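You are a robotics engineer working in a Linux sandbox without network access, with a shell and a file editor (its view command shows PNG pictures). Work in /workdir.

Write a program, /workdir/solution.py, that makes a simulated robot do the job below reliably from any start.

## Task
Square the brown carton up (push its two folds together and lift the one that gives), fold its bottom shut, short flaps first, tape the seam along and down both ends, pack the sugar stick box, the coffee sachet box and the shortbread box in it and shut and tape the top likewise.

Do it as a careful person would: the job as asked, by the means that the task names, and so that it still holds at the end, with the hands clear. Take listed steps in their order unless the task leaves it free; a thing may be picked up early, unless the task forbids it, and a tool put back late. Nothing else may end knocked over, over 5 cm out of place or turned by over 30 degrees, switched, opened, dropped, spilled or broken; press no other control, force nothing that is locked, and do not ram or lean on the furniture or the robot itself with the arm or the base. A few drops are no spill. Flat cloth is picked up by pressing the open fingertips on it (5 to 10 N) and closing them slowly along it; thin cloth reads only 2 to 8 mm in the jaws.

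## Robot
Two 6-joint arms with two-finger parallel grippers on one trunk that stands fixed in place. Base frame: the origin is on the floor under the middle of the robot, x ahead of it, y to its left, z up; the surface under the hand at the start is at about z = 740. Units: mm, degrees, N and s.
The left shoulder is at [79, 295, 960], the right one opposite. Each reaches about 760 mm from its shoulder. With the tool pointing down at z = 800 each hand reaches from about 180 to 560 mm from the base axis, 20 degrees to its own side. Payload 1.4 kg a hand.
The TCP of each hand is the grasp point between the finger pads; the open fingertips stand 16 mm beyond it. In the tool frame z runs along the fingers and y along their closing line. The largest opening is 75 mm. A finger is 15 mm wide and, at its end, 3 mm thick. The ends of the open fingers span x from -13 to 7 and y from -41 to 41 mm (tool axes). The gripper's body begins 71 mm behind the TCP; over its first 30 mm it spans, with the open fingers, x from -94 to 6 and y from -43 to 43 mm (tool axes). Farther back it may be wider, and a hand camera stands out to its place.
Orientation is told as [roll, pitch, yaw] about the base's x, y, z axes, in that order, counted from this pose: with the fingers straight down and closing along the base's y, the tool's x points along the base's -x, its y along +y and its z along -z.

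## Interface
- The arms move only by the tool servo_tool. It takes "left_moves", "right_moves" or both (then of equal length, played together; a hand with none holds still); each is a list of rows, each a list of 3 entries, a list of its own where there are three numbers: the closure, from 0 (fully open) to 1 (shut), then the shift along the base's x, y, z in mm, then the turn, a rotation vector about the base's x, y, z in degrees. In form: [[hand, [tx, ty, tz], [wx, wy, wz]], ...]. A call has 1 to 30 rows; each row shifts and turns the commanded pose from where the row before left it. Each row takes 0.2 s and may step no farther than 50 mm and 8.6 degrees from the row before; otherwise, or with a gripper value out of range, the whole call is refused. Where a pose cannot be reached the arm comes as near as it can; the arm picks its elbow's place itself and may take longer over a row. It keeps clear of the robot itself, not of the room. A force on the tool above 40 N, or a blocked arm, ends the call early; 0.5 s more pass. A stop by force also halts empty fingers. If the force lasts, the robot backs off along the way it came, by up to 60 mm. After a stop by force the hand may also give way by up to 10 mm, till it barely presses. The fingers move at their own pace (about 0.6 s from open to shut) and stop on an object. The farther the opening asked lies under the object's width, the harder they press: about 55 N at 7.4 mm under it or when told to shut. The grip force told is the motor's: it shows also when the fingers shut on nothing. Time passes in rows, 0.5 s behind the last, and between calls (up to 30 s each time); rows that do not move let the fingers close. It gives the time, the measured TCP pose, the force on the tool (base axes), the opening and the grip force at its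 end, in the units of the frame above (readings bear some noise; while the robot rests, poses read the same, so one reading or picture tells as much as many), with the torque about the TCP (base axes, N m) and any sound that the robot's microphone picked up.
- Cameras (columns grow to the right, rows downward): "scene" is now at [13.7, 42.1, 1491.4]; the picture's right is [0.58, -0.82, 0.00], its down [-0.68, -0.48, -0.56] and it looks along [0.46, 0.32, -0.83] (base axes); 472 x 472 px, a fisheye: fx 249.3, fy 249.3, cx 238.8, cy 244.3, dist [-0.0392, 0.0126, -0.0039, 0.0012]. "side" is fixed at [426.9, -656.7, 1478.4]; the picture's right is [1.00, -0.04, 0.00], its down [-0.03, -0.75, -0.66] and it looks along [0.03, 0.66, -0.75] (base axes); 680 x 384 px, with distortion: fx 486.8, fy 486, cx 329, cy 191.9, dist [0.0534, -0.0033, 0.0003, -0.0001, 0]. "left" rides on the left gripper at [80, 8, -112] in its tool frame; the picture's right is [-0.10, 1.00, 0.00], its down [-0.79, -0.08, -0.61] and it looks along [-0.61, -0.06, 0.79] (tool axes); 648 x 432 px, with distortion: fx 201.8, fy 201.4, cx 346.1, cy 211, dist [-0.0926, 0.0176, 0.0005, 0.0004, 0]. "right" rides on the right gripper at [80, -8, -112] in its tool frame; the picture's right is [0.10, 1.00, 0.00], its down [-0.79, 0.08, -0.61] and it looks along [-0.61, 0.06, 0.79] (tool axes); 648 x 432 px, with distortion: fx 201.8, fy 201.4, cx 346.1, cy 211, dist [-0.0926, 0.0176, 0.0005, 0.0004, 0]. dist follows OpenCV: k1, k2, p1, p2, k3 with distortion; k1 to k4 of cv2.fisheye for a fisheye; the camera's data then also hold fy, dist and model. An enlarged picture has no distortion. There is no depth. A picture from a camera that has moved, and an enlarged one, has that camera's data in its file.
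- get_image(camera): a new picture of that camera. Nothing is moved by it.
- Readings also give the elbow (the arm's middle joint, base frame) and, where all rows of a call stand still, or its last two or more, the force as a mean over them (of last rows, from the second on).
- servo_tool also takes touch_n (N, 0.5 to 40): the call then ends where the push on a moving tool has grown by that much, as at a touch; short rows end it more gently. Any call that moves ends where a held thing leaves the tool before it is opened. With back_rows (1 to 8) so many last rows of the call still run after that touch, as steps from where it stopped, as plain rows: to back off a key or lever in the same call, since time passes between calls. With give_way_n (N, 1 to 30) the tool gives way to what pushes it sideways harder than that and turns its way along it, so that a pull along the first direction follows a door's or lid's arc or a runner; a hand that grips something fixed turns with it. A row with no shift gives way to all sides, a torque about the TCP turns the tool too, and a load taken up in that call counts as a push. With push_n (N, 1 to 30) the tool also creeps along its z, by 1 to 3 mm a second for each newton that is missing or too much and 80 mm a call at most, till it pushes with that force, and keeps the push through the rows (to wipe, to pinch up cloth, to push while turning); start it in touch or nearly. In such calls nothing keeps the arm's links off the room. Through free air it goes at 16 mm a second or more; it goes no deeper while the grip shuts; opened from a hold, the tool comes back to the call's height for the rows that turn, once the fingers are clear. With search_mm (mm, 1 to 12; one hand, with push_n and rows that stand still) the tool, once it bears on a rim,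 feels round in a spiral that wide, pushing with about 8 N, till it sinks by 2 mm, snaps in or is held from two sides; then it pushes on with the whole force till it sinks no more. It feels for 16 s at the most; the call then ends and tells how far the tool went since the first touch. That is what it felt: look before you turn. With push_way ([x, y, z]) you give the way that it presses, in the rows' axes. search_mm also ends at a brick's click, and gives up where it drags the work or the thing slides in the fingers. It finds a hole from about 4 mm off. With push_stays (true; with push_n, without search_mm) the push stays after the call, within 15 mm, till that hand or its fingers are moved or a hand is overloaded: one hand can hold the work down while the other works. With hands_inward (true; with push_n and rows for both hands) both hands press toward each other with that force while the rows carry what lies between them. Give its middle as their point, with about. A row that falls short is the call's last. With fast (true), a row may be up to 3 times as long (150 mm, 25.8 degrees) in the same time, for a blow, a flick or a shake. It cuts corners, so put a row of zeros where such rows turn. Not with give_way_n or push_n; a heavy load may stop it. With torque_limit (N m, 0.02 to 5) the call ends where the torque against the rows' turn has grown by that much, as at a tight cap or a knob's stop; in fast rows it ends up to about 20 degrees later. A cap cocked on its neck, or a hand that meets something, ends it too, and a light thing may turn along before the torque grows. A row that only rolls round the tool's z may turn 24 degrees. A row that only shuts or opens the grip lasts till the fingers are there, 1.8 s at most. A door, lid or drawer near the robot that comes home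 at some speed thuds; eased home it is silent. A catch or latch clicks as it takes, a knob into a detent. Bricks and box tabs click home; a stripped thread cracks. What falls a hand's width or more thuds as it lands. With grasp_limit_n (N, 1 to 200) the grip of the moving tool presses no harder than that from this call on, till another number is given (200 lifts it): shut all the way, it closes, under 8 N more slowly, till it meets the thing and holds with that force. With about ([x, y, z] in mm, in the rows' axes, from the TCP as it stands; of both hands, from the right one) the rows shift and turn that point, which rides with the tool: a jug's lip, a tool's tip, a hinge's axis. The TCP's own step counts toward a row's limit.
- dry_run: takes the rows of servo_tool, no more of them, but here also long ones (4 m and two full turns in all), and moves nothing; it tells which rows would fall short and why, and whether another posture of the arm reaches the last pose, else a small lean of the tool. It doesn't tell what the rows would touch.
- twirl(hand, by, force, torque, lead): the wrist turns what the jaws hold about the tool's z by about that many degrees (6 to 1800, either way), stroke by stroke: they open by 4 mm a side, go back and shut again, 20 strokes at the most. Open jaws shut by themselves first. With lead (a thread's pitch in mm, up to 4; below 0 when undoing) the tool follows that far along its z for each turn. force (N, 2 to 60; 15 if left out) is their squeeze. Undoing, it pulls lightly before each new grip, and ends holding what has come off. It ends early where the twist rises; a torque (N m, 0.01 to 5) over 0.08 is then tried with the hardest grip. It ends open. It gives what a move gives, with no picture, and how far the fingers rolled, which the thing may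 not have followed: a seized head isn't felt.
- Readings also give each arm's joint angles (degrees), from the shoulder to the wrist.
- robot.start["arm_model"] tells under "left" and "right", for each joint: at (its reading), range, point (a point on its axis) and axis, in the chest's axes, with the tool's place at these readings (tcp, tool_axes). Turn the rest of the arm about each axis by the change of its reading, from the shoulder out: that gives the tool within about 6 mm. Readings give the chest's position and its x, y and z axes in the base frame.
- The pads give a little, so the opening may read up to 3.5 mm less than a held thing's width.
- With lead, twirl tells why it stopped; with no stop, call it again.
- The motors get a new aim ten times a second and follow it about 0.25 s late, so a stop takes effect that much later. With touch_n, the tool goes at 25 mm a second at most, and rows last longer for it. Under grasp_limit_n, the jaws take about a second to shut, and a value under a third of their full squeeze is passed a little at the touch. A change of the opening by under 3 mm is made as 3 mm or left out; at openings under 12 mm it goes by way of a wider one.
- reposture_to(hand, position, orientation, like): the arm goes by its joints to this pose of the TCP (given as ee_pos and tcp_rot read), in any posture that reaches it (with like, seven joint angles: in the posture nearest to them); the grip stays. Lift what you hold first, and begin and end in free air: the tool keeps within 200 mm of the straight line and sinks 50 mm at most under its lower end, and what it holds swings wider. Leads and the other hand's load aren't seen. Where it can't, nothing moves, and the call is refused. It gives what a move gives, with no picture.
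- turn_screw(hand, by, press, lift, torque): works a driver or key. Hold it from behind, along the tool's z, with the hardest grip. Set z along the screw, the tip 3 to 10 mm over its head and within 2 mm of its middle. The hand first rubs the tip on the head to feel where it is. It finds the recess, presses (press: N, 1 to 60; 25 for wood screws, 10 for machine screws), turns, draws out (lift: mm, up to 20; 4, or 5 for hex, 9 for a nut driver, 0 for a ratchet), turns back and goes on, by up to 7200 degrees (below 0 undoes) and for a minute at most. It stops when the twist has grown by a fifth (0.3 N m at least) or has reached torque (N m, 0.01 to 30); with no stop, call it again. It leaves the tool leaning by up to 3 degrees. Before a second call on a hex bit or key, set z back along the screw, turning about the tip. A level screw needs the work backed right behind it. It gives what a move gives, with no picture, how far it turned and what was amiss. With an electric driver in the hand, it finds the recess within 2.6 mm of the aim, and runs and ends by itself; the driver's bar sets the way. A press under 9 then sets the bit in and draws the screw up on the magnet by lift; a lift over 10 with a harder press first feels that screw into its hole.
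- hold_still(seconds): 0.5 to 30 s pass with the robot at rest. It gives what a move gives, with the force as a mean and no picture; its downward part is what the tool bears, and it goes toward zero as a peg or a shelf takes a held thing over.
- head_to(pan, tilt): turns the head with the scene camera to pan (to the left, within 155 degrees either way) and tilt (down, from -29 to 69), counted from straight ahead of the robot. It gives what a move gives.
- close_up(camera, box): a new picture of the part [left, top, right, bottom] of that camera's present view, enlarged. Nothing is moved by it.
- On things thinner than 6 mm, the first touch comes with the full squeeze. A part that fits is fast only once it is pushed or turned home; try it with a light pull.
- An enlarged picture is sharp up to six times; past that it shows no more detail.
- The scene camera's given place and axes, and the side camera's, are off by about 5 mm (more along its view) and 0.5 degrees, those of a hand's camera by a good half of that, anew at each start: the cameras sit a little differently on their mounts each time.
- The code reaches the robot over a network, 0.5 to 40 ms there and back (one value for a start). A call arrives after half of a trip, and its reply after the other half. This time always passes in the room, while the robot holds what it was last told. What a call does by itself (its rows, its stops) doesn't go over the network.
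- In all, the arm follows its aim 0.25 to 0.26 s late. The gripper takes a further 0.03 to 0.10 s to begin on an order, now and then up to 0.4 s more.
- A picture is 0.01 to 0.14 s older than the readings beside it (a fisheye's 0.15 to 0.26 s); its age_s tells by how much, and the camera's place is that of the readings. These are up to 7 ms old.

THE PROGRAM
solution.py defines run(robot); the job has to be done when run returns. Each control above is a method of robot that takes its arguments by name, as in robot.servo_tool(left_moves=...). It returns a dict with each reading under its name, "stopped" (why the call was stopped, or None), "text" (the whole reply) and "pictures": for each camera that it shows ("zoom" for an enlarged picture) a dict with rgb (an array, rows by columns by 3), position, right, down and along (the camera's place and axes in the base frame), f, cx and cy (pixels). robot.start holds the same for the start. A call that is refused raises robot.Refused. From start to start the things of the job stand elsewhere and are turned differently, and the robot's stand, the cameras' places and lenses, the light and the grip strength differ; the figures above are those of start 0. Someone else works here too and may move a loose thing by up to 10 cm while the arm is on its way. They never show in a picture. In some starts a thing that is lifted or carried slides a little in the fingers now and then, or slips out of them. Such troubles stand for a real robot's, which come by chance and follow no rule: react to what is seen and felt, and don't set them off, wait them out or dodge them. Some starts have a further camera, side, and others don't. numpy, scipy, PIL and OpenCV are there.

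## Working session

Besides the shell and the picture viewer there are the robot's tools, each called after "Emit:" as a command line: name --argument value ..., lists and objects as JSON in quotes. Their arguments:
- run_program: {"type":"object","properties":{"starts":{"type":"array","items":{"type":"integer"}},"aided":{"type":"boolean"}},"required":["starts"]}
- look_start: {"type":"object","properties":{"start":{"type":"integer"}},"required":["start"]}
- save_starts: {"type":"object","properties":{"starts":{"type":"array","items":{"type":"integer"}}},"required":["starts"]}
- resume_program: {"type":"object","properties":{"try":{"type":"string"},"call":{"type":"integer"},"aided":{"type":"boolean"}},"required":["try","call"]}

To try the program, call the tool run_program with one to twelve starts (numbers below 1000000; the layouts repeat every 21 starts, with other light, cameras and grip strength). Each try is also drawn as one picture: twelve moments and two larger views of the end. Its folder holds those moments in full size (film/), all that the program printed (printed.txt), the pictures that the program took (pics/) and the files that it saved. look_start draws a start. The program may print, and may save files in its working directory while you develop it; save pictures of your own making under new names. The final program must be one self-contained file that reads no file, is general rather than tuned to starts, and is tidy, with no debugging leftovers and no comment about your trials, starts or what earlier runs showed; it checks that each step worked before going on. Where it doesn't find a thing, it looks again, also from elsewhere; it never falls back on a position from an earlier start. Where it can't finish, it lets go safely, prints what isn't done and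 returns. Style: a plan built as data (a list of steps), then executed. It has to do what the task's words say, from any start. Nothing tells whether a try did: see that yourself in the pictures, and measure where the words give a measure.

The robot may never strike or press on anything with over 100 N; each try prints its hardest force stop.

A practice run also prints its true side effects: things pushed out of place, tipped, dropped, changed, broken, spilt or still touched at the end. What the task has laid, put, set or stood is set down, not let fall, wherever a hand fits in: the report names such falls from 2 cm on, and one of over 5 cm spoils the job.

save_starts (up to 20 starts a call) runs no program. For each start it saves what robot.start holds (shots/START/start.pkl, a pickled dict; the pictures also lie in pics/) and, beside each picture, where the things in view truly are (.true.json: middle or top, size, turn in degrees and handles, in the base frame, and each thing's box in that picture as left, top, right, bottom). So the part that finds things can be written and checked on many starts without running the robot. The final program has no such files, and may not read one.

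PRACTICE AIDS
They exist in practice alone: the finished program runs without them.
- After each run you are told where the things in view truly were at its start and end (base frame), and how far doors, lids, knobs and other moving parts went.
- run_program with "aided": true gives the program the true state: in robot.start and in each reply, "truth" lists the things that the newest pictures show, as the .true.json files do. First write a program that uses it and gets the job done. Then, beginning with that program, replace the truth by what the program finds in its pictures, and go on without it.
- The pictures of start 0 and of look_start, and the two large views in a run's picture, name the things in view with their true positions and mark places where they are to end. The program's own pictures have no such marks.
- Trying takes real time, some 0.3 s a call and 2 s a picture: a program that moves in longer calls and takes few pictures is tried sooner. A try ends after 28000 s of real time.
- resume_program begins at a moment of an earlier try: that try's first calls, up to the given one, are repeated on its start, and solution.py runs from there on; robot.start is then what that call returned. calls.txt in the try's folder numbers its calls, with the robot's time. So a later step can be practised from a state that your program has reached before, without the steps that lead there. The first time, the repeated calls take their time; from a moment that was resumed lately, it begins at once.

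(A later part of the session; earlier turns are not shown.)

View /workdir/v/a.png

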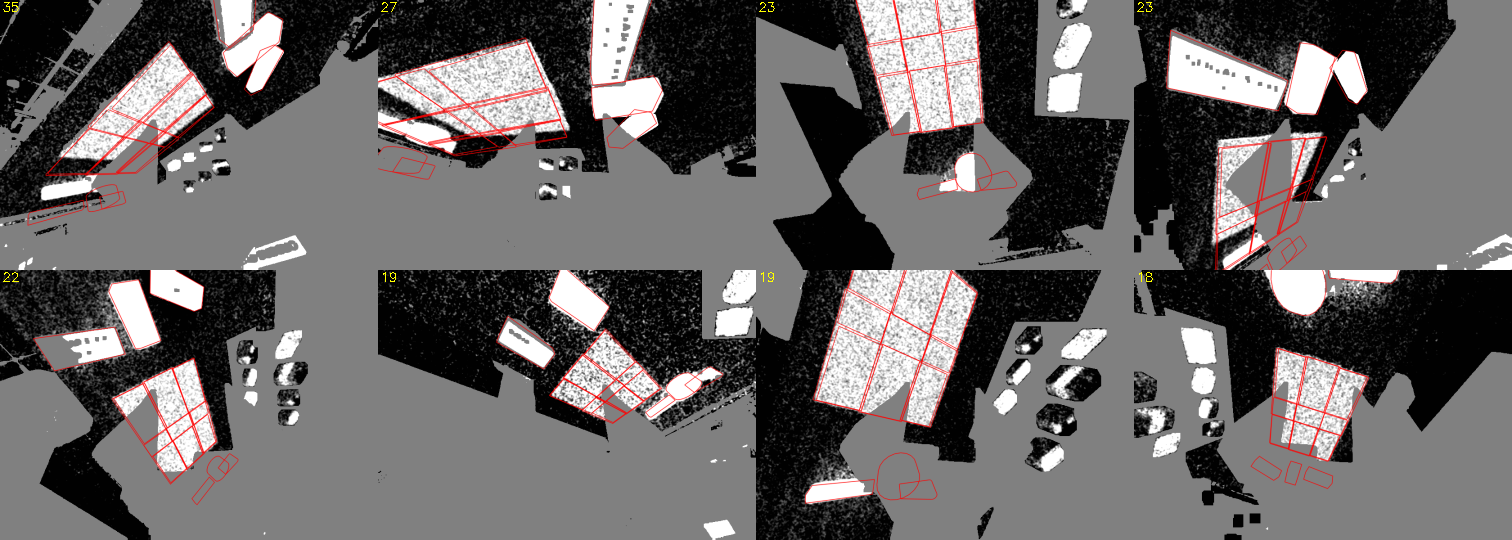

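```bash
cd /workdir; ls; wc -l src/*; cat src/a_geom.py src/b_arms.py
```

```text
__pycache__
bot.py
build.py
dev.py
dry.py
dry2.py
ed.py
fitk.py
geo.py
gun.py
kin.py
lab.py
last.sh
lib0.py
looks.py
mont.py
overview.py
pics
pm.py
pr.sh
raw.pkl
runs
s2.py
shots
sm.sh
solution.py
src
srch.py
st.py
start0
stn.py
tk.sh
tp2.py
v
vis.py
   288 src/a_geom.py
   278 src/b_arms.py
    46 src/c_things.py
   342 src/d_eyes.py
   179 src/dev_hook.py
   875 src/e_job.py
    19 src/f_run.py
  2027 total
"""Square a flat carton up, tape its bottom, pack three boxes in it and tape its top."""
import re
from collections import Counter
from collections.abc import Callable
from contextlib import suppress
from dataclasses import dataclass, field, replace
from functools import cache, cached_property, partial
from itertools import product

import cv2
import numpy as np
from scipy.linalg import block_diag
from scipy.optimize import least_squares, minimize
from scipy.spatial.transform import Rotation

X, Y, Z = np.eye(3)
TABLE = 740.0


class Trouble(Exception):
    """A step did not go as planned."""


class Slipped(Trouble):
    """A held thing left the fingers."""


# ---------------------------------------------------------------- geometry

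def cos_sin(degrees):
    return np.cos(np.radians(degrees)), np.sin(np.radians(degrees))


def unit(v):
    return np.asarray(v, float) / np.linalg.norm(v)


def rot(axis, degrees):
    return cv2.Rodrigues(unit(axis) * np.radians(degrees))[0]


def turn_between(start, end):
    """Rotation vector in degrees that takes one orientation to another."""
    return Rotation.from_matrix(end @ start.T).as_rotvec(degrees=True)


def turned(vector):
    return cv2.Rodrigues(np.radians(np.asarray(vector, float)))[0]


def heading(v):
    return np.degrees(np.arctan2(v[1], v[0]))


def toward(degrees):
    return np.array([*cos_sin(degrees), 0.0])


def wrapped(degrees, period=360):
    return (degrees + period / 2) % period - period / 2


def lookup(x, table):
    """Interpolate the further columns of a table at x in its first column."""
    table = np.array(table, float)
    return [np.interp(x, table[:, 0], column) for column in table.T[1:]]


@cache
def lattice(count):
    return np.stack(np.meshgrid(*[np.linspace(-.5, .5, count)] * 3), -1).reshape(-1, 3)


@dataclass
class Box:
    centre: np.ndarray
    axes: np.ndarray
    size: np.ndarray

    def distance(self, points):
        d = abs((points - self.centre) @ self.axes) - np.asarray(self.size) / 2
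        return np.linalg.norm(np.maximum(d, 0), axis=-1) + np.minimum(d.max(-1), 0)

    def points(self, count=2):
        return self.centre + (lattice(count) * self.size) @ self.axes.T


# ---------------------------------------------------------------- the carton

LENGTH, WIDTH, BOARD, FLAP = 240.0, 170.0, 3.5, 86.0
LONG_HINGE, SHORT_HINGE = 51.0, 47.0
SIDES = ('left', 'right', 'front', 'back')


@dataclass
class Flap:
    hinge: np.ndarray
    up: np.ndarray
    inward: np.ndarray

    def along(self, angle):
        c, s = cos_sin(angle)
        return self.up * c + self.inward * s

    def outward(self, angle):
        c, s = cos_sin(angle)
        return self.up * s - self.inward * c


@dataclass
class Carton:
    """The carton as the robot faces it: a runs to the right, n from front to back, t to the end worked on."""
    x: float
    y: float
    yaw: float
    tip: float = 0.0
    corner: float = 90.0
    floored: bool = False
    flaps: dict = field(default_factory=lambda: dict.fromkeys(SIDES, 0.0))

    @property
    def a(self):
        return toward(self.yaw)

    @cached_property
    def axes(self):
        return rot(self.a, self.tip) @ rot(Z, self.yaw)

    @property
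    def n(self):
        return self.axes[:, 1]

    @property
    def t(self):
        return self.axes[:, 2]

    @property
    def foot(self):
        """How far the carton reaches from its middle toward its other end."""
        return LONG_HINGE + (BOARD / 2 if self.floored else FLAP)

    @cached_property
    def centre(self):
        c, s = cos_sin(self.tip)
        half = WIDTH / 2 * cos_sin(self.corner)[1] + BOARD
        return np.array([self.x, self.y, TABLE + self.foot * abs(c) + half * abs(s)])

    def standing_at(self, point):
        return replace(self, x=point[0], y=point[1])

    def between(self, other, share):
        """This carton, some share of the way to the place of another."""
        return replace(self, **{key: getattr(self, key) * (1 - share) + getattr(other, key) * share for key in ('x', 'y', 'yaw', 'tip')})

    def near(self, other, distance, angle):
        return np.hypot(self.x - other.x, self.y - other.y) < distance and abs(self.yaw - other.yaw) < angle

    def at(self, u=0.0, n=0.0, t=0.0):
        return self.centre + self.axes @ [u, n, t]

    def on_top(self, u=0.0, n=0.0, above=0.0):
        return self.at(u, n, LONG_HINGE + BOARD / 2 + above)

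    def tumbled(self):
        """The other ways in which the carton may have come to rest."""
        if self.flaps['back'] == 90 and not self.floored:
            return [Carton(self.x, self.y, self.yaw, 90, floored=True)]
        if self.corner < 30 or any(self.flaps.values()):
            return []
        bottom_up = Carton(self.x, self.y, self.yaw, flaps=dict.fromkeys(SIDES, 90.0))
        return [replace(self, tip=90 - self.tip)] + [bottom_up] * (self.floored and self.tip == 90)

    def flap(self, side, end=1):
        a, n, t = self.axes.T
        c, s = cos_sin(self.corner)
        across, sign = a * c + n * s, 1 if side in ('right', 'back') else -1
        if side in ('left', 'right'):
            hinge, inward = sign * LENGTH / 2 * a + end * SHORT_HINGE * t, sign * (n * c - a * s)
        else:
            hinge, inward = sign * WIDTH / 2 * across + end * LONG_HINGE * t, -sign * n
        return Flap(self.centre + hinge - inward * BOARD / 2, end * t, inward)

    def tape(self):
        """The corners of the strips of tape that the head camera can see."""
        def strip(start, end):
            return np.array([self.at(u, n, t) for u, t in (start, end) for n in (-24, 24)])

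        wall, top = -LENGTH / 2 - BOARD, LONG_HINGE + BOARD / 2
        strips = [strip((wall, -top), (wall, 60 - top))] * self.floored
        return strips + [strip((wall, top), (wall, top - 60)), strip((wall, top), (-wall, top))] * (self.flaps['back'] == 90)

    def panels(self):
        boxes = []
        for side in SIDES:
            span, half = (WIDTH, SHORT_HINGE) if side in ('left', 'right') else (LENGTH, LONG_HINGE)
            top = self.flap(side)
            hinge = np.cross(top.up, top.inward)
            parts = [(top, 0, -2 * half, span), (top, self.flaps[side], FLAP, span - 6),
                     (self.flap(side, -1), 90 * self.floored, FLAP, span - 6)]
            for flap, angle, reach, breadth in parts:
                along, out = flap.along(angle), flap.outward(angle)
                boxes.append(Box(flap.hinge + along * reach / 2, np.array([hinge, along, out]).T,
                                 np.array([breadth, abs(reach), BOARD])))
        return boxes


# ---------------------------------------------------------------- the hands

DOWN = np.diag([-1.0, 1.0, -1.0])
TIP = np.array([0.0, 0.0, 16.0])
OPEN, PARTED, HALF, SHUT = 0.0, 0.33, 0.5, 1.0
JAWS = 75.0


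@dataclass
class Pose:
    """Where a hand is to be, how far shut, and the force and torque it is to exert there."""
    p: np.ndarray
    R: np.ndarray
    grip: float = SHUT
    wrench: np.ndarray = field(default_factory=lambda: np.zeros(6))

    def shifted(self, by):
        return replace(self, p=self.p + by)

    def moved(self, twist):
        return replace(self, p=self.p + twist[:3], R=turned(twist[3:]) @ self.R)

    def backed(self, by):
        return self.shifted(-by * self.R[:, 2])

    def gripping(self, grip):
        return replace(self, grip=grip)

    def pushing(self, force, at=TIP):
        return replace(self, wrench=self.wrench + np.r_[force, np.cross(self.R @ at / 1000, force)])

    def relaxed(self):
        return replace(self, wrench=np.zeros(6))


def pointing(z, x):
    z = unit(z)
    x = unit(x - z * (x @ z))
    return np.c_[x, np.cross(z, x), z]


def tilted(direction, tilt, roll=0.0):
    """Fingers tilted from straight down toward a heading, then rolled about themselves."""
    return rot(Z, direction) @ rot(Y, -tilt) @ DOWN @ rot(Z, roll)


def placed(point, R, spot=TIP, grip=SHUT):
    """The pose that has a spot of the hand at a point."""
    return Pose(point - R @ spot, R, grip)


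def finger_outline(lengths):
    share = (16 - np.array(lengths, float)) / 81
    return np.array([[x, y, 16 - 81 * k] for k in share for x in (-8 - 86 * k, 7 - k) for y in (-3 - 6 * k, 3 + 6 * k)])


FINGERS = finger_outline(np.linspace(16, -40, 29))
FINGERTIP = finger_outline([16, 10])


def touching(point, direction, R):
    """Shut fingertips just touching a surface at a point, coming along a direction."""
    pose = placed(point, R, np.array([0, 0, 13.0]))
    return pose.shifted(-direction * ((pose.p + FINGERTIP @ R.T - point) @ direction).max())


def pinching(flap, angle, offset, slant, radius=62):
    """Jaws astride a flap, offset along its hinge and slanted along it (a vector as long as the angle)."""
    c, s = cos_sin(np.linalg.norm(slant))
    along, way = flap.along(angle), unit(slant)
    return Pose(flap.hinge + radius * along + offset, pointing(way * s - along * c, -way * c - along * s))


def pressing(flap, angle, radius, offset, R, force=0.0, gap=0.0, grip=SHUT):
    """Fingers on the outside of a flap; the force is that which it would take near the flap's rim."""
    along, out = flap.along(angle), flap.outward(angle)
    pose = placed(flap.hinge + radius * along + offset, R, TIP, grip)
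    outline = FINGERS + np.sign(FINGERS) * Y * JAWS * (1 - grip) / 2
    points = pose.p + outline @ R.T - flap.hinge
    heights = np.where(points @ along < FLAP, points @ out, np.inf)
    first = heights.argmin()
    return pose.shifted(out * (1 + gap - heights[first])).pushing(-out * force * 72 / (points[first] @ along), outline[first])


# ---------------------------------------------------------------- the arms

JOINT_LOW = np.array([-148, -88, 14, -88, 2, -118.0])
JOINT_HIGH = np.array([173, 118, 175, 88, 178, 118.0])
JOINT_STIFFNESS = np.array([80, 80, 80, 15, 12, 10.0])
UPPER_ARM, FOREARM, WRIST_LINK = 264.0, np.array([245.0, 0.0, 60.0]), 74.0
WRIST_TO_TCP = np.array([44.0, 0.0, 166.3])
FLANGE = np.array([[0, 0, 1.0], [0, 1, 0], [-1, 0, 0]])
SHELF = Box(np.array([0, 0, 835.0]), np.eye(3), np.array([310, 1000, 44]))
TABLE_TOP = Box(np.array([700, 0, TABLE - 50]), np.eye(3), np.array([1040, 3000, 100]))


def likeness(q, others):
    """How alike the errors of an arm are at some joint angles and at others."""
    return np.exp(-.5 * (((q - others) / [45, 65, 65, 50, 80, 130]) ** 2).sum(-1))


class Arm:
    """Kinematics, errors, softness and bulk of one arm, and what it was last told."""

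    def __init__(self, side):
        self.side, self.sign = side, -1 if side == 'left' else 1
        self.base = np.array([60, -300.0 * self.sign, 960])
        self.pose = self.aim = None
        self.offsets, self.postures, self.bumps = np.zeros(6), np.zeros((1, 6)), np.zeros((1, 6))
        self.unload()

    def unload(self):
        self.load, self.weight, self.mass_centre = np.zeros((0, 4)), 0.0, np.zeros(3)

    def chain(self, q):
        """The TCP's place and axes as they are read, and each joint's place and axis."""
        R = rot(Z, self.sign * q[0])
        places, axes = [self.base, self.base + R @ [20, 0, 0]], [self.sign * Z] + [R[:, 1]] * 3
        for angle, link in ((q[1], UPPER_ARM * Z), (q[2] - 90, FOREARM), (q[3], WRIST_LINK * X)):
            R = R @ rot(Y, angle)
            places.append(places[-1] + R @ link)
        axes.append(-self.sign * R[:, 2])
        R = R @ rot(Z, -self.sign * (q[4] - 90))
        axes.append(self.sign * R[:, 0])
        R = R @ rot(X, self.sign * q[5]) @ FLANGE
        return places[-1] + R @ WRIST_TO_TCP, R, np.array(places + places[-1:]), np.array(axes)

    def jacobian(self, q):
        """The TCP's shift and turn for a degree of each joint."""
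        p, _, places, axes = self.chain(q)
        return np.c_[np.radians(np.cross(axes, p - places)), axes].T

    def learn(self, postures, errors, spreads):
        """Model the hand's errors, measured at some postures, as offsets of the joints and a smooth rest."""
        self.postures, rest = np.array(postures), np.repeat([25, .8], 3)
        J = np.concatenate([self.jacobian(q) for q in postures])
        spread = 3 * J @ J.T + np.kron(likeness(self.postures[:, None], self.postures), np.diag(rest)) + block_diag(*spreads)
        weights = np.linalg.solve(spread, np.ravel(errors))
        self.offsets, self.bumps = 3 * J.T @ weights, weights.reshape(-1, 6) * rest

    def error(self, q):
        """The shift and turn from where the hand is read to where it truly is."""
        return self.jacobian(q) @ self.offsets + likeness(q, self.postures) @ self.bumps

    def pose_at(self, q, grip):
        return Pose(*self.chain(q)[:2], grip).moved(self.error(q))

    def joints(self, pose):
        """Joint angles that truly give a pose."""
        q = self.inverse(pose)
        for _ in range(2):
            q = self.inverse(pose.moved(-self.error(q)))
        return q

    def inverse(self, pose):
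        """Joint angles at which a pose is read; beyond reach, the elbow's angle falls below its range."""
        wrist = pose.p - pose.R @ WRIST_TO_TCP - self.base
        swing = heading(wrist)
        M = rot(Z, -swing) @ pose.R @ FLANGE.T
        pitch = wrapped(np.degrees(np.arctan2(-M[2, 0], M[0, 0])) - 60) + 60
        c, s = cos_sin(pitch)
        out, up = np.hypot(*wrist[:2]) - 20 - WRIST_LINK * c, wrist[2] + WRIST_LINK * s
        fore, span = np.linalg.norm(FOREARM), np.hypot(out, up)
        bend = np.arccos(np.clip((span ** 2 - UPPER_ARM ** 2 - fore ** 2) / (2 * UPPER_ARM * fore), -1, 1))
        lift = np.degrees(np.arctan2(out, up) - np.arctan2(fore * np.sin(bend), UPPER_ARM + fore * np.cos(bend)))
        elbow = np.degrees(bend + np.arctan2(FOREARM[2], FOREARM[0])) - max(0.0, span - UPPER_ARM - fore)
        return np.array([self.sign * swing, lift, elbow, pitch + 90 - lift - elbow,
                         90 - self.sign * np.degrees(np.arcsin(np.clip(M[1, 0], -1, 1))),
                         self.sign * np.degrees(np.arctan2(-M[1, 2], M[1, 1]))])

    def margin(self, pose):
        """Degrees left to the nearest joint limit."""
        q = self.joints(pose)
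        return np.minimum(q - JOINT_LOW, JOINT_HIGH - q).min()

    def command(self, pose):
        """The aim beyond a pose that makes the soft joints exert the pose's wrench there."""
        q = self.joints(pose)
        if self.margin(pose) < 0:
            raise Trouble(f'the {self.side} hand cannot reach {pose.p.round()}')
        torque = np.r_[np.degrees(pose.wrench[:3]) / 1000, pose.wrench[3:]] @ self.jacobian(q)
        q = np.clip(q + np.degrees(torque / JOINT_STIFFNESS), JOINT_LOW + 1, JOINT_HIGH - 1)
        return Pose(*self.chain(q)[:2], pose.grip)

    def firmly(self, pose, direction, most=22.0, stretch=88.0):
        """A pose that pushes as hard as the arm can without counting as blocked."""
        give = np.linalg.norm(self.command(pose.pushing(10 * direction)).p - self.command(pose).p) / 10
        return pose.pushing(direction * min(most, stretch / give))

    def bearing(self, pose):
        return pose.pushing(self.weight * Z, self.mass_centre)

    def eased(self, pose, spot=np.zeros(3), spare=8.0):
        """The pose, tilted outward about a spot of the hand as far as it takes to reach it."""
        axis = np.cross(pose.p - self.base, Z)
        options = [placed(pose.p + pose.R @ spot, rot(axis, tilt) @ pose.R, spot, pose.grip) for tilt in range(0, 60, 2)]
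        return next((option for option in options if self.margin(option) > spare), pose)

    def balls(self, q, grip):
        """Balls (x, y, z, radius) that cover the hand, its load and the arm."""
        pose, places = self.pose_at(q, grip), self.chain(q)[2]
        half = JAWS * (1 - grip) / 2
        finger = [(0, 1, 9, 8), (-8, 3, -8, 13), (-4, 4, -33, 12), (-35, 6, -33, 19), (-4, 4, -58, 12),
                  (-45, 5, -58, 21), (-80, 3, -60, 13)]
        hand = [(x, side * (half + y), z, r) for x, y, z, r in finger for side in (-1, 1)]
        hand += [(x, y, -86, 20) for x in (-78, -44, -10) for y in (-27, 0, 27)]
        hand += [(-44, 0, -130, 33), (88, -8 * self.sign, -122, 21), (35, 0, -130, 14)]
        hand = np.r_[np.array(hand, float), self.load]
        elbow, bend, wrist = places[2:5]
        links = [(*wrist, 45), (*bend, 45)] + [(*(bend + (elbow - bend) * k), 42) for k in (.25, .5, .75, 1)]
        return np.r_[np.c_[pose.p + hand[:, :3] @ pose.R.T, hand[:, 3]], links]

    def clearance(self, path, grip, boxes, others):
        """Least gap between the arm at each of some joint angles and boxes or other balls."""
        balls = np.array([self.balls(q, grip) for q in path])
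        centres, radii = balls[..., :3], balls[..., 3]
        offset = centres - self.base
        column = np.hypot(np.maximum(np.hypot(offset[..., 0], offset[..., 1]) - 62, 0), np.maximum(offset[..., 2] - 30, 0))
        gaps = [column] + [box.distance(centres) for box in [SHELF, TABLE_TOP, *boxes]]
        gaps.append((np.linalg.norm(centres[:, :, None] - others[:, :3], axis=-1) - others[:, 3]).min(-1) - 25)
        return (np.min(gaps, 0) - radii).min(1)


def joint_line(start, end, step=4.0):
    return np.linspace(start, end, int(abs((end - start) * [2, 2, 1.5, 1, 1, .7]).max() / step) + 2)


def find_route(start, end, clear):
    """Joint angles from start to end, by a few random detours if the direct way is not clear."""
    if clear(start, end):
        return [start, end]
    random = np.random.default_rng(0)
    trees = [[[start]], [[end]]]
    for attempt in range(600):
        grown, other = trees[attempt % 2], trees[1 - attempt % 2]
        branch = grown[random.integers(len(grown)) if attempt % 4 > 1 else 0]
        aim = other[0][0] if random.random() < .5 else branch[-1]
        via = branch[-1] + (aim - branch[-1]) * random.random() + random.normal(size=6) * random.uniform(4, 25)
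        via = np.clip(via, JOINT_LOW + 8, JOINT_HIGH - 8)
        if not clear(branch[-1], via):
            continue
        grown.append(branch + [via])
        for meeting in sorted(other, key=lambda b: np.linalg.norm(b[-1] - via))[:2]:
            if clear(via, meeting[-1]):
                route = (grown[-1] + meeting[::-1])[::1 if attempt % 2 == 0 else -1]
                for i in range(len(route) - 2, 0, -1):
                    if clear(route[i - 1], route[i + 1]):
                        del route[i]
                return route
    return None


class Body:
    """Moves the two arms and keeps the latest readings."""

    def __init__(self, robot):
        self.robot, self.reading, self.sounds = robot, robot.start, ''
        self.left, self.right = self.arms = Arm('left'), Arm('right')
        for arm in self.arms:
            self.resync(arm, 1 - self.opening(arm) / JAWS)

    def call(self, name, **arguments):
        try:
            reply = getattr(self.robot, name)(**arguments)
        except self.robot.Refused as refusal:
            raise Trouble(f'{name} was refused ({refusal})') from None
        if 'left_ee_pos' in reply:
            self.reading = reply
        self.sounds += ''.join(line for line in reply['text'].split('\n') if 'heard' in line)
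        return reply

    def opening(self, arm):
        return self.reading[arm.side + '_grip_width']

    def read(self, arm):
        R = Rotation.from_euler('xyz', self.reading[arm.side + '_tcp_rot'], degrees=True).as_matrix() @ DOWN
        return Pose(np.array(self.reading[arm.side + '_ee_pos'], float), R, 1 - self.opening(arm) / JAWS)

    def measured(self, arm):
        hand = self.read(arm)
        return hand.moved(arm.error(arm.inverse(hand)))

    def balls(self):
        return np.concatenate([arm.balls(arm.inverse(self.read(arm)), self.read(arm).grip) for arm in self.arms])

    def resync(self, arm, grip):
        grip = float(np.clip(grip, 0, 1))
        arm.pose, arm.aim = self.measured(arm).gripping(grip), self.read(arm).gripping(grip)

    def wait(self, seconds):
        self.call('hold_still', seconds=seconds)

    def play(self, paths, step, turn, options):
        """Play the lists of poses in paths together; gives why it ended early, if it did, and at which pose."""
        rows, aims, stage = {arm: [] for arm in paths}, {arm: [arm.aim] for arm in paths}, []
        for i in range(max(map(len, paths.values()))):
            goals = {arm: arm.command(path[min(i, len(path) - 1)]) for arm, path in paths.items()}
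            steps = {arm: (goal.p - aims[arm][-1].p, turn_between(aims[arm][-1].R, goal.R)) for arm, goal in goals.items()}
            count = int(max(max(np.linalg.norm(d) / step, np.linalg.norm(w) / turn) for d, w in steps.values())) + 1
            stage += [i] * count
            for arm, (d, w) in steps.items():
                for _ in range(count):
                    rows[arm].append([float(goals[arm].grip), (d / count).tolist(), (w / count).tolist()])
                    aims[arm].append(Pose(aims[arm][-1].p + d / count, turned(w / count) @ aims[arm][-1].R, goals[arm].grip))
        for first in range(0, len(stage), 30):
            reply = self.call('servo_tool', **{arm.side + '_moves': rows[arm][first:first + 30] for arm in paths}, **options)
            row = re.search(r'row (\d+)', reply['stopped'] or '')
            last = min(first + (int(row[1]) if row else 30), len(stage))
            for arm in paths:
                arm.aim = aims[arm][last]
            if reply['stopped'] or 'out of reach' in reply['text']:
                for arm in self.arms if reply['stopped'] else paths:
                    self.resync(arm, arm.aim.grip)
                return reply['stopped'] or 'a pose was out of reach', stage[last - 1]
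        for arm, path in paths.items():
            arm.pose = path[-1]
        return None, None

    def move(self, paths, step=20.0, turn=7.0, **options):
        """Lead arms through their lists of poses, going on once, more slowly, after a stop.

        A stop relaxes both arms, so an idle one has to take up its push again."""
        idle = {arm: [arm.pose] for arm in self.arms if arm not in paths and arm.pose.wrench.any()}
        for pace in (step, step * .6):
            reason, stage = self.play(paths, pace, turn, options)
            if not reason:
                return
            if idle:
                self.play(idle, 20, 7, {})
            if 'left the tool' in reason:
                raise Slipped('the held thing has left the fingers')
            paths = {arm: path[min(stage + ('reach' in reason), len(path) - 1):] for arm, path in paths.items()}
        raise Trouble(reason)

    def go(self, arm, *path, **options):
        self.move({arm: path}, **options)

    def route(self, arm, goal, boxes):
        """Poses that take an arm to a goal clear of the boxes and of the other arm."""
        other = self.arms[arm is self.left]
        others = np.r_[other.balls(other.inverse(other.aim), other.aim.grip), other.balls(other.joints(other.pose), other.aim.grip)]
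        start, end = arm.joints(arm.pose), arm.joints(goal)
        if arm.margin(goal) < 0:
            raise Trouble(f'the {arm.side} hand cannot reach {goal.p.round()}')
        grip = min(arm.pose.grip, goal.grip)
        at_start, at_end = arm.clearance([start, end], grip, boxes, others)

        def clear(a, b):
            line = joint_line(a, b)
            need = np.minimum(at_start - 2 + abs(line - start).max(1) / 2, at_end - 2 + abs(line - end).max(1) / 2)
            return (arm.clearance(line, grip, boxes, others) > np.minimum(need, 22)).all()

        corners = find_route(start, end, clear)
        if corners is None:
            raise Trouble(f'no clear way for the {arm.side} hand')
        poses = [arm.pose_at(q, goal.grip) for a, b in zip(corners, corners[1:]) for q in joint_line(a, b, 7)[1:]]
        return [arm.bearing(pose) for pose in poses]

    def travel(self, arm, goal, boxes):
        self.go(arm, *self.route(arm, goal, boxes), step=35, turn=8.4)
```

```bash
cd /workdir; cat src/d_eyes.py
```

```text
# ---------------------------------------------------------------- seeing

# log(red / green) and log(green / blue) of each material, less those of the table's wood
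COLOURS = {'wood': (0, 0), 'card': (.08, .09), 'grey': (-.12, -.23), 'blue': (-.5, -.62), 'green': (-.55, .13),
           'red': (.65, -.13), 'orange': (.27, .52)}
GOODS_COLOURS = dict(zip(GOODS, ('blue', 'red', 'green')))
WHOLE_TABLE = on_table(530, -70, 0, (620, 1250, 10))
GOODS_SIDE = on_table(520, 150, 0, (660, 900, 60))
SHELF_EDGES = (-76.0, 164.0), 432.0, 857.0


def climb(score, start, steps, rounds=200):
    """The parameters near a start at which a score is highest, and that score."""
    simplex = np.asarray(start, float) + np.r_[np.zeros((1, len(steps))), np.diag(steps)]
    best = minimize(lambda p: -score(p), start, method='Nelder-Mead',
                    options=dict(initial_simplex=simplex, xatol=.25, fatol=np.inf, maxfev=rounds))
    return best.x, -best.fun


@dataclass
class Room:
    front: float
    left: float
    fixtures: list


class View:
    """An enlarged picture of the head camera, and the material that each of its pixels shows."""

    def __init__(self, picture, mount, wood=None, balls=()):
        self.given = picture['position'], np.c_[picture['right'], picture['down'], picture['along']]
        self.middle, self.focal = np.array([picture['cx'], picture['cy']]), picture['f']
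        red, green, blue = cv2.split(np.log(cv2.GaussianBlur(picture['rgb'].astype(np.float32), (0, 0), 1.1) + 3))
        self.light, self.tone = green, np.dstack([red - green, green - blue])
        self.wood, self.balls = wood, balls
        self.remount(mount)

    def remount(self, mount):
        """Allow for the camera's shift and turn on its mount."""
        position, axes = self.given
        self.position, self.axes = position + axes @ mount[:3], axes @ turned(mount[3:])

    def take_wood(self, mask):
        """Take the table's colour, which all other colours are told against."""
        self.wood = np.r_[np.median(self.tone[mask], 0), np.median(self.light[mask])]
        return self.wood

    def pixels(self, points):
        local = (points - self.position) @ self.axes
        return self.middle + self.focal * local[..., :2] / local[..., 2:]

    def at_height(self, pixels, z):
        rays = np.insert((pixels - self.middle) / self.focal, 2, 1, -1) @ self.axes.T
        return self.position + rays * (z - self.position[2]) / rays[..., 2:]

    def sample(self, image, points):
        return cv2.remap(image.astype(np.float32), self.pixels(points).astype(np.float32), None, cv2.INTER_LINEAR)

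    def cover(self, solids):
        """The pixels that convex solids, each given by its corners, take up."""
        mask = np.zeros(self.light.shape, np.uint8)
        for solid in solids:
            cv2.fillConvexPoly(mask, cv2.convexHull((self.pixels(solid) * 16).astype(np.int32)), 1, shift=4)
        return mask

    @cached_property
    def material(self):
        return np.argmin([((self.tone - self.wood[:2] - colour) ** 2).sum(2) for colour in COLOURS.values()], 0)

    def shows(self, *materials):
        return np.isin(self.material, [list(COLOURS).index(name) for name in materials])

    def dark(self):
        return self.shows('grey', 'wood') & (self.light < self.wood[2] - .55)

    def paper(self):
        """The pixels that show white paper and the drawings on it."""
        white = self.shows('grey') & (self.light > self.wood[2] - .1) & ~self.hidden
        return cv2.morphologyEx(np.uint8(white), cv2.MORPH_CLOSE, np.ones((int(self.focal / 14) | 1,) * 2)) > 0

    @cached_property
    def hidden(self):
        """The pixels that show the robot's arms."""
        near = np.zeros(self.light.shape, np.uint8)
        for ball in self.balls:
            depth = (ball[:3] - self.position) @ self.axes[:, 2]
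            if depth > 40:
                cv2.circle(near, self.pixels(ball[:3]).astype(int), int(1.25 * (ball[3] + 12) * self.focal / depth), 1, -1)
        return cv2.dilate(near & (self.shows('grey') | self.dark()), np.ones((5, 5))) > 0

    def cardness(self):
        """From -1 on wood to 1 on card, which is a little redder for its yellowness."""
        redness = np.clip((self.tone - self.wood[:2]) @ [1, -.45] / .019 - 1, -1, 1)
        redness = np.where(self.light < self.wood[2] - .6, np.maximum(redness, 0), redness)
        return np.select([self.hidden, self.shows('grey'), self.shows('wood', 'card') & ~self.paper()], [0, -1, redness], 0)

    def colouring(self, *materials):
        """1 on these materials and the print on them, 0 on grey and on the arms, and -1 elsewhere."""
        colour = np.array(COLOURS[materials[0]])
        faint = self.shows('wood', 'card', 'orange') & ((self.tone - self.wood[:2]) @ colour > .3 * colour @ colour)
        mask = cv2.morphologyEx(np.uint8(self.shows(*materials) | faint), cv2.MORPH_CLOSE, np.ones((7, 7)))
        return np.select([mask > 0, self.shows('grey') | self.hidden], [1.0, 0], -1)

    def total(self, evidence, solids):
        mask = self.cover(solids)
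        return cv2.mean(evidence, mask)[0] * cv2.countNonZero(mask)

    def patches(self, mask, z, most=3):
        """The middles and headings, at a height, of the largest patches of a mask that lie over the table."""
        mask = cv2.morphologyEx(mask.astype(np.uint8), cv2.MORPH_CLOSE, np.ones((3, 3)))
        outlines = cv2.findContours(cv2.morphologyEx(mask, cv2.MORPH_OPEN, np.ones((5, 5))), cv2.RETR_EXTERNAL, cv2.CHAIN_APPROX_NONE)[0]
        found = []
        for outline in sorted(outlines, key=cv2.contourArea, reverse=True):
            middle, sides, angle = cv2.minAreaRect(self.at_height(outline[:, 0], z)[:, :2].astype(np.float32))
            if WHOLE_TABLE.distance(np.array([*middle, TABLE])) < 60:
                found.append([*middle, angle + 90 * (sides[0] < sides[1])])
        return found[:most]

    def fit(self, evidence, outline, starts, steps, guess=None):
        """The parameters at which an outline covers the most evidence, and that evidence; None if it is too little.

        A guess stands as long as the picture shows nothing against it."""
        stake = 0 if guess is None else .006 * self.cover(outline(guess)).sum()

        def score(parameters):
            stray = 0 if guess is None else min(np.linalg.norm(np.subtract(parameters, guess) / steps), 6)
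            return self.total(evidence, outline(parameters)) - stake * stray

        tries = [climb(score, start, 2 * np.array(steps), 20 * len(steps)) for start in starts + [guess] if start is not None]
        if not tries:
            return None, 0
        best, total = climb(score, max(tries, key=lambda found: found[1])[0], steps)
        area = self.cover(outline(best)).sum()
        if total > .15 * area:
            return best, total
        if guess is not None and self.total(1.0 * self.hidden, outline(guess)) > .5 * area and score(guess) > -.05 * area:
            return guess, 0
        return None, 0


class Eyes:
    """Finds things by laying their outlines over the head camera's pictures."""

    def __init__(self, body):
        self.body, self.mount = body, np.zeros(6)
        self.wide = self.wood = None

    def face(self, pan):
        self.body.call('head_to', pan=pan, tilt=52)
        self.wide = self.body.call('get_image', camera='scene')['pictures']['scene']

    def look(self, points):
        """An enlarged picture that takes in some points."""
        wide = self.wide
        local = (points - wide['position']) @ np.c_[wide['right'], wide['down'], wide['along']]
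        flat = local[:, :2] / local[:, 2:]
        corners = (flat.min(0) + flat.max(0)) / 2 + np.array([[-1], [1]]) * max(np.ptp(flat, axis=0).max() / 2, .17)
        off = np.linalg.norm(corners, axis=1, keepdims=True)
        box = np.clip([wide['cx'], wide['cy']] + wide['f'] * corners * np.arctan(off) / off, 0, len(wide['rgb']) - 1)
        picture = self.body.call('close_up', camera='scene', box=box.astype(int).ravel().tolist())['pictures']['zoom']
        return View(picture, self.mount, self.wood, self.body.balls())

    def learn_wood(self):
        patch = on_table(500, 200, 0, (260, 460, 1)).points()
        view = self.look(patch)
        self.wood = view.take_wood(view.cover([patch]) > 0)

    def calibrate(self):
        """Find how the camera sits on its mount from the edges of the robot's own shelf."""
        (rear, front), half, top = SHELF_EDGES
        sightings = []
        for side in (-1, 1):
            view = self.look(np.array([[x, y * side, top] for x in (rear - 30, front + 30) for y in (80, half + 30)]))
            lengthwise, crosswise = np.outer(np.arange(90, half - 25, 6), side * Y), np.outer(np.arange(rear + 20, front - 15, 3), X)
            for outward, reach, places in ((X, front, lengthwise), (-X, -rear, lengthwise), (side * Y, half, crosswise)):
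                lines = places[:, None] + top * Z + (reach + np.arange(-34, 34, .5))[:, None] * outward
                rise = cv2.GaussianBlur(np.gradient(view.sample(view.light + 2 * view.tone[..., 1], lines), axis=1), (5, 3), 0)
                rise = cv2.GaussianBlur(rise, (0, 1), 3)
                peaks = (rise > .022) & (rise == cv2.dilate(rise, np.ones((1, 9))))
                rows, at = np.arange(len(lines)), peaks.argmax(1)
                plain = at > 10
                sightings.append((view, outward, reach, view.pixels(lines[rows, at][plain])))

        def misfit(mount):
            errors = [mount / [5, 5, 8, .5, .5, .5]]
            for view, outward, reach, pixels in sightings:
                view.remount(mount)
                errors.append((view.at_height(pixels, top) @ outward - reach) / 2)
            return np.concatenate(errors)

        rough = least_squares(misfit, self.mount, loss='soft_l1').x
        self.mount = least_squares(misfit, rough, loss='cauchy', f_scale=.5).x

    def hand_error(self, arm, solids):
        """How far a hand lies from its reading, told from where its camera sees known solids, and the covariance of that."""
        picture = self.body.call('get_image', camera=arm.side)['pictures'][arm.side]
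        lens = np.array([[picture['f'], 0, picture['cx']], [0, picture['fy'], picture['cy']], [0, 0, 1]])
        maps = cv2.initUndistortRectifyMap(lens, np.array(picture['dist']), None, np.array([[300, 0, 420], [0, 300, 300], [0, 0, 1.0]]),
                                           (840, 600), cv2.CV_32F)
        view = View(dict(picture, rgb=cv2.remap(picture['rgb'], *maps, cv2.INTER_CUBIC), f=300, cx=420, cy=300), np.zeros(6))
        hand, (position, axes) = self.body.read(arm), view.given
        solids = [solid for solid in solids if ((solid - position) @ axes[:, 2]).min() > 50]
        ring = cv2.inRange(cv2.distanceTransform(1 - view.cover(solids), cv2.DIST_L2, 3), 15, 60) > 0
        if not ring.any():
            return None
        view.take_wood(ring & (view.light > np.percentile(view.light[ring], 80) - .4))
        view.hidden = cv2.dilate(np.uint8(view.light < view.wood[2] - .8) & view.shows('grey', 'wood'), np.ones((7, 7))) > 0
        evidence = np.max([view.cardness(), *[view.colouring(colour) for colour in ('blue', 'green', 'red', 'orange')]], 0) * ~view.hidden

        def seen_with(error):
            view.position, view.axes = hand.p + error[:3] + turned(error[3:]) @ (position - hand.p), turned(error[3:]) @ axes
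            return view

        points = np.unique(np.concatenate(solids) // 60, axis=0) * 60 + [30, 30, 0]
        points = points[view.sample(~view.hidden, points[None])[0] > .5]
        slopes = np.array([(seen_with(step).pixels(points) - seen_with(0 * step).pixels(points)).ravel() for step in np.eye(6)])
        spread = np.linalg.inv(slopes @ slopes.T / 16 + np.diag(np.repeat([30.0, 10], 3) ** -2))
        scale, best = np.linalg.cholesky(spread), np.zeros(6)
        for step in (24, 12, 5, 2):
            best, total = climb(lambda p: seen_with(scale @ p).total(evidence, solids), best, np.full(6, step), 300)
        plain = total > .5 * view.total(1.0 * ~view.hidden, solids) and np.linalg.norm((scale @ best)[:3]) < 50
        return (scale @ best, spread) if plain else None

    def room(self):
        """The table's front and left edges, and the leaflet that stands on it."""
        view = self.look(on_table(560, 50, 0, (760, 1200, 10)).points())

        def extent(start, way, along):
            grid = start + np.arange(0, 300, 4)[:, None, None] * way + along[None]
            wooden = view.shows('wood', 'card') & (view.light > self.wood[2] - .3)
            return start + 4 * way * np.argmax(np.r_[view.sample(wooden, grid).mean(1) < .3, True])

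        front = extent(np.array([420, 0, TABLE]), -X, np.outer(np.arange(-400, 400, 10), Y))[0]
        left = extent(np.array([front, 330, TABLE]), Y, np.outer(np.arange(40, 300, 5), X))[1]
        xs, ys = np.arange(560, 900, 10), np.arange(-550, 400, 10)
        white = view.sample(view.paper(), np.stack(np.broadcast_arrays(xs[:, None], ys[None], TABLE), -1)) > .5
        hits = np.argwhere(cv2.morphologyEx(white.astype(np.uint8), cv2.MORPH_OPEN, np.ones((1, 25))))
        if not len(hits):
            return Room(front, left, [])
        hits = hits[hits[:, 0] < hits[0, 0] + 12]
        near, low, high = xs[hits[0, 0]], ys[hits[:, 1].min()], ys[hits[:, 1].max()]
        return Room(front, left, [on_table(near + 70, (low + high) / 2, 0, (150, high - low + 20, 210))])

    def carton(self, guess, anywhere):
        """The carton, which is flat if there is no guess. An open one may have been tipped over or stood up."""
        view = self.look((WHOLE_TABLE if anywhere else on_table(guess.x, guess.y, 0, (480, 480, 180))).points())
        evidence, tape, found = view.cardness(), 1.0 * view.shows('orange'), []
        kinds = [guess, *guess.tumbled()] if guess else [Carton(0, 0, -90, 90, 2)]
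        for kind in kinds:
            in_sight = not kind.tip or not view.total(1.0 * view.hidden, [panel.points() for panel in kind.panels()])
            names = ['x', 'y', 'yaw'] + ['corner'] * (kind.corner > 30 and not kind.floored and not kind.flaps['front'] and in_sight)

            def posed(parameters):
                return replace(kind, **dict(zip(names, map(float, parameters))))

            patches = view.patches(evidence > 0, kind.centre[2], 1)
            if kind.corner < 30:
                starts = [[x, y, wrapped(yaw + 90, 180) - 90] for x, y, yaw in patches]
            else:
                starts = [[x, y, kind.yaw + turn, 90][:len(names)] for x, y, _ in patches for turn in (0, -35, 35)]
            best, total = view.fit(evidence, lambda p: [panel.points() for panel in posed(p).panels()], starts,
                                   (6, 6, 3, 4)[:len(names)], [getattr(kind, name) for name in names] if kind is guess else None)
            if best is not None:
                found.append((total + 10 * view.total(tape, posed(best).tape()), posed(best)))
        return max(found, key=lambda option: option[0])[1] if found else None

    def bare_seam(self, carton):
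        """How much of the seam, along the top and down the left end, shows no tape."""
        view = self.look(on_table(carton.x, carton.y, carton.yaw, (LENGTH + 40, WIDTH + 40, 2 * (carton.centre[2] - TABLE) + 50)).points())
        spots = [(u, 0) for u in range(-110, 111, 10)] + [(-LENGTH / 2 - BOARD, -down) for down in range(10, 51, 10)]

        def redness(offsets):
            return np.median(view.sample(view.tone[..., 0], np.array([[carton.on_top(u, n, t) for n in offsets] for u, t in spots])), 1)

        print('   tint', (100 * (redness(range(-10, 11, 2)) - redness((-60, -55, -50, 50, 55, 60)))).round())
        return 10 * int((redness(range(-10, 11, 2)) < redness((-60, -55, -50, 50, 55, 60)) + .06).sum())

    def shows_inside(self, carton, name):
        """Whether a box is to be seen through the open top of the carton."""
        mouth = Box(carton.at(t=LONG_HINGE + FLAP), carton.axes, np.array([LENGTH, WIDTH, 0]) * .9).points()
        view = self.look(np.r_[mouth, mouth - 100 * Z])
        area = view.cover([on_table(carton.x, carton.y, carton.yaw, (*GOODS[name][:2], 0)).points()]).sum()
        print('   inside', name, round(view.total(1.0 * view.shows(GOODS_COLOURS[name]), [mouth]) / area, 2))
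        return view.total(1.0 * view.shows(GOODS_COLOURS[name]), [mouth]) > .15 * area

    def goods(self, guesses, anywhere):
        """The named boxes, lying on the table, if all of them are found."""
        view = self.look(GOODS_SIDE.points() if anywhere else
                         np.concatenate([on_table(*box.centre[:2], 0, (340, 340, 40)).points() for box in guesses.values()]))
        goods, side = {}, view.cover([GOODS_SIDE.points()])
        for name, guess in guesses.items():
            evidence, size = view.colouring(GOODS_COLOURS[name]) * side, GOODS[name]
            best, _ = view.fit(evidence, lambda p: [on_table(*p, size).points()], view.patches(evidence > 0, TABLE + size[2] / 2),
                               (3, 3, 4), guess and place_of(guess))
            if best is None:
                return None
            goods[name] = on_table(*best, size)
        return goods

    def gun(self, guess, anywhere):
        """The gun, lying on the table."""
        view = self.look((WHOLE_TABLE if anywhere else on_table(*guess.centre[:2], 0, (440, 440, 50))).points())
        evidence = view.colouring('red', 'orange')

        def outline(parameters):
            gun = on_table(*parameters, GUN_SIZE)
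            return gun_outline(gun.centre, gun.axes)

        starts = [[*(np.array([x, y, 0]) - rot(Z, yaw) @ GUN_ROLL)[:2], yaw]
                  for x, y, _ in view.patches(view.shows('orange'), TABLE + GUN_SIZE[2] / 2) for yaw in range(-180, 180, 20)]
        starts.sort(key=lambda start: -view.total(evidence, outline(start)))
        best, _ = view.fit(evidence, outline, starts[:3], (4, 4, 4), guess and place_of(guess))
        return None if best is None else on_table(*best, GUN_SIZE)

    def roller(self, hand, point, axes, height):
        """The place of the held gun's roller, known to be at a height, and the gun's axes."""
        view = self.look(np.array([point - 80 * Z, hand.p + 50 * Z]))
        stroke = np.zeros((201, 201), np.uint8)
        half = np.subtract(*view.pixels(np.array([point, point + 40 * Z]))).astype(int)
        cv2.line(stroke, 100 - half, 100 + half, 1)
        # closing along the gun bridges the gleam on the tape
        framed = np.pad(view.colouring('red', 'orange'), 100, constant_values=-1)
        evidence = cv2.morphologyEx(framed, cv2.MORPH_CLOSE, stroke)[100:-100, 100:-100]

        def posed(p):
            return np.array([p[0], p[1], height]), turned(p[2:]) @ axes

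        def outline(p):
            place, turned_axes = posed(p)
            return gun_outline(place - turned_axes @ GUN_ROLLER, turned_axes)

        def score(p):
            place, turned_axes = posed(p)
            stray = (place + turned_axes @ (GUN_GRIP - GUN_ROLLER) - hand.p) @ turned_axes / [10, 4, 8]
            return view.total(evidence, outline(p)) - 40 * (stray @ stray + ((p[2:] / [5, 5, 2]) ** 2).sum())

        best = np.r_[point[:2], 0, 0, 0]
        for step in (8, 4, 2):
            best, total = climb(score, best, step * np.array([1, 1, .4, .4, .4]), 300)
        return posed(best) if total > .25 * view.cover(outline(best)).sum() else None
```

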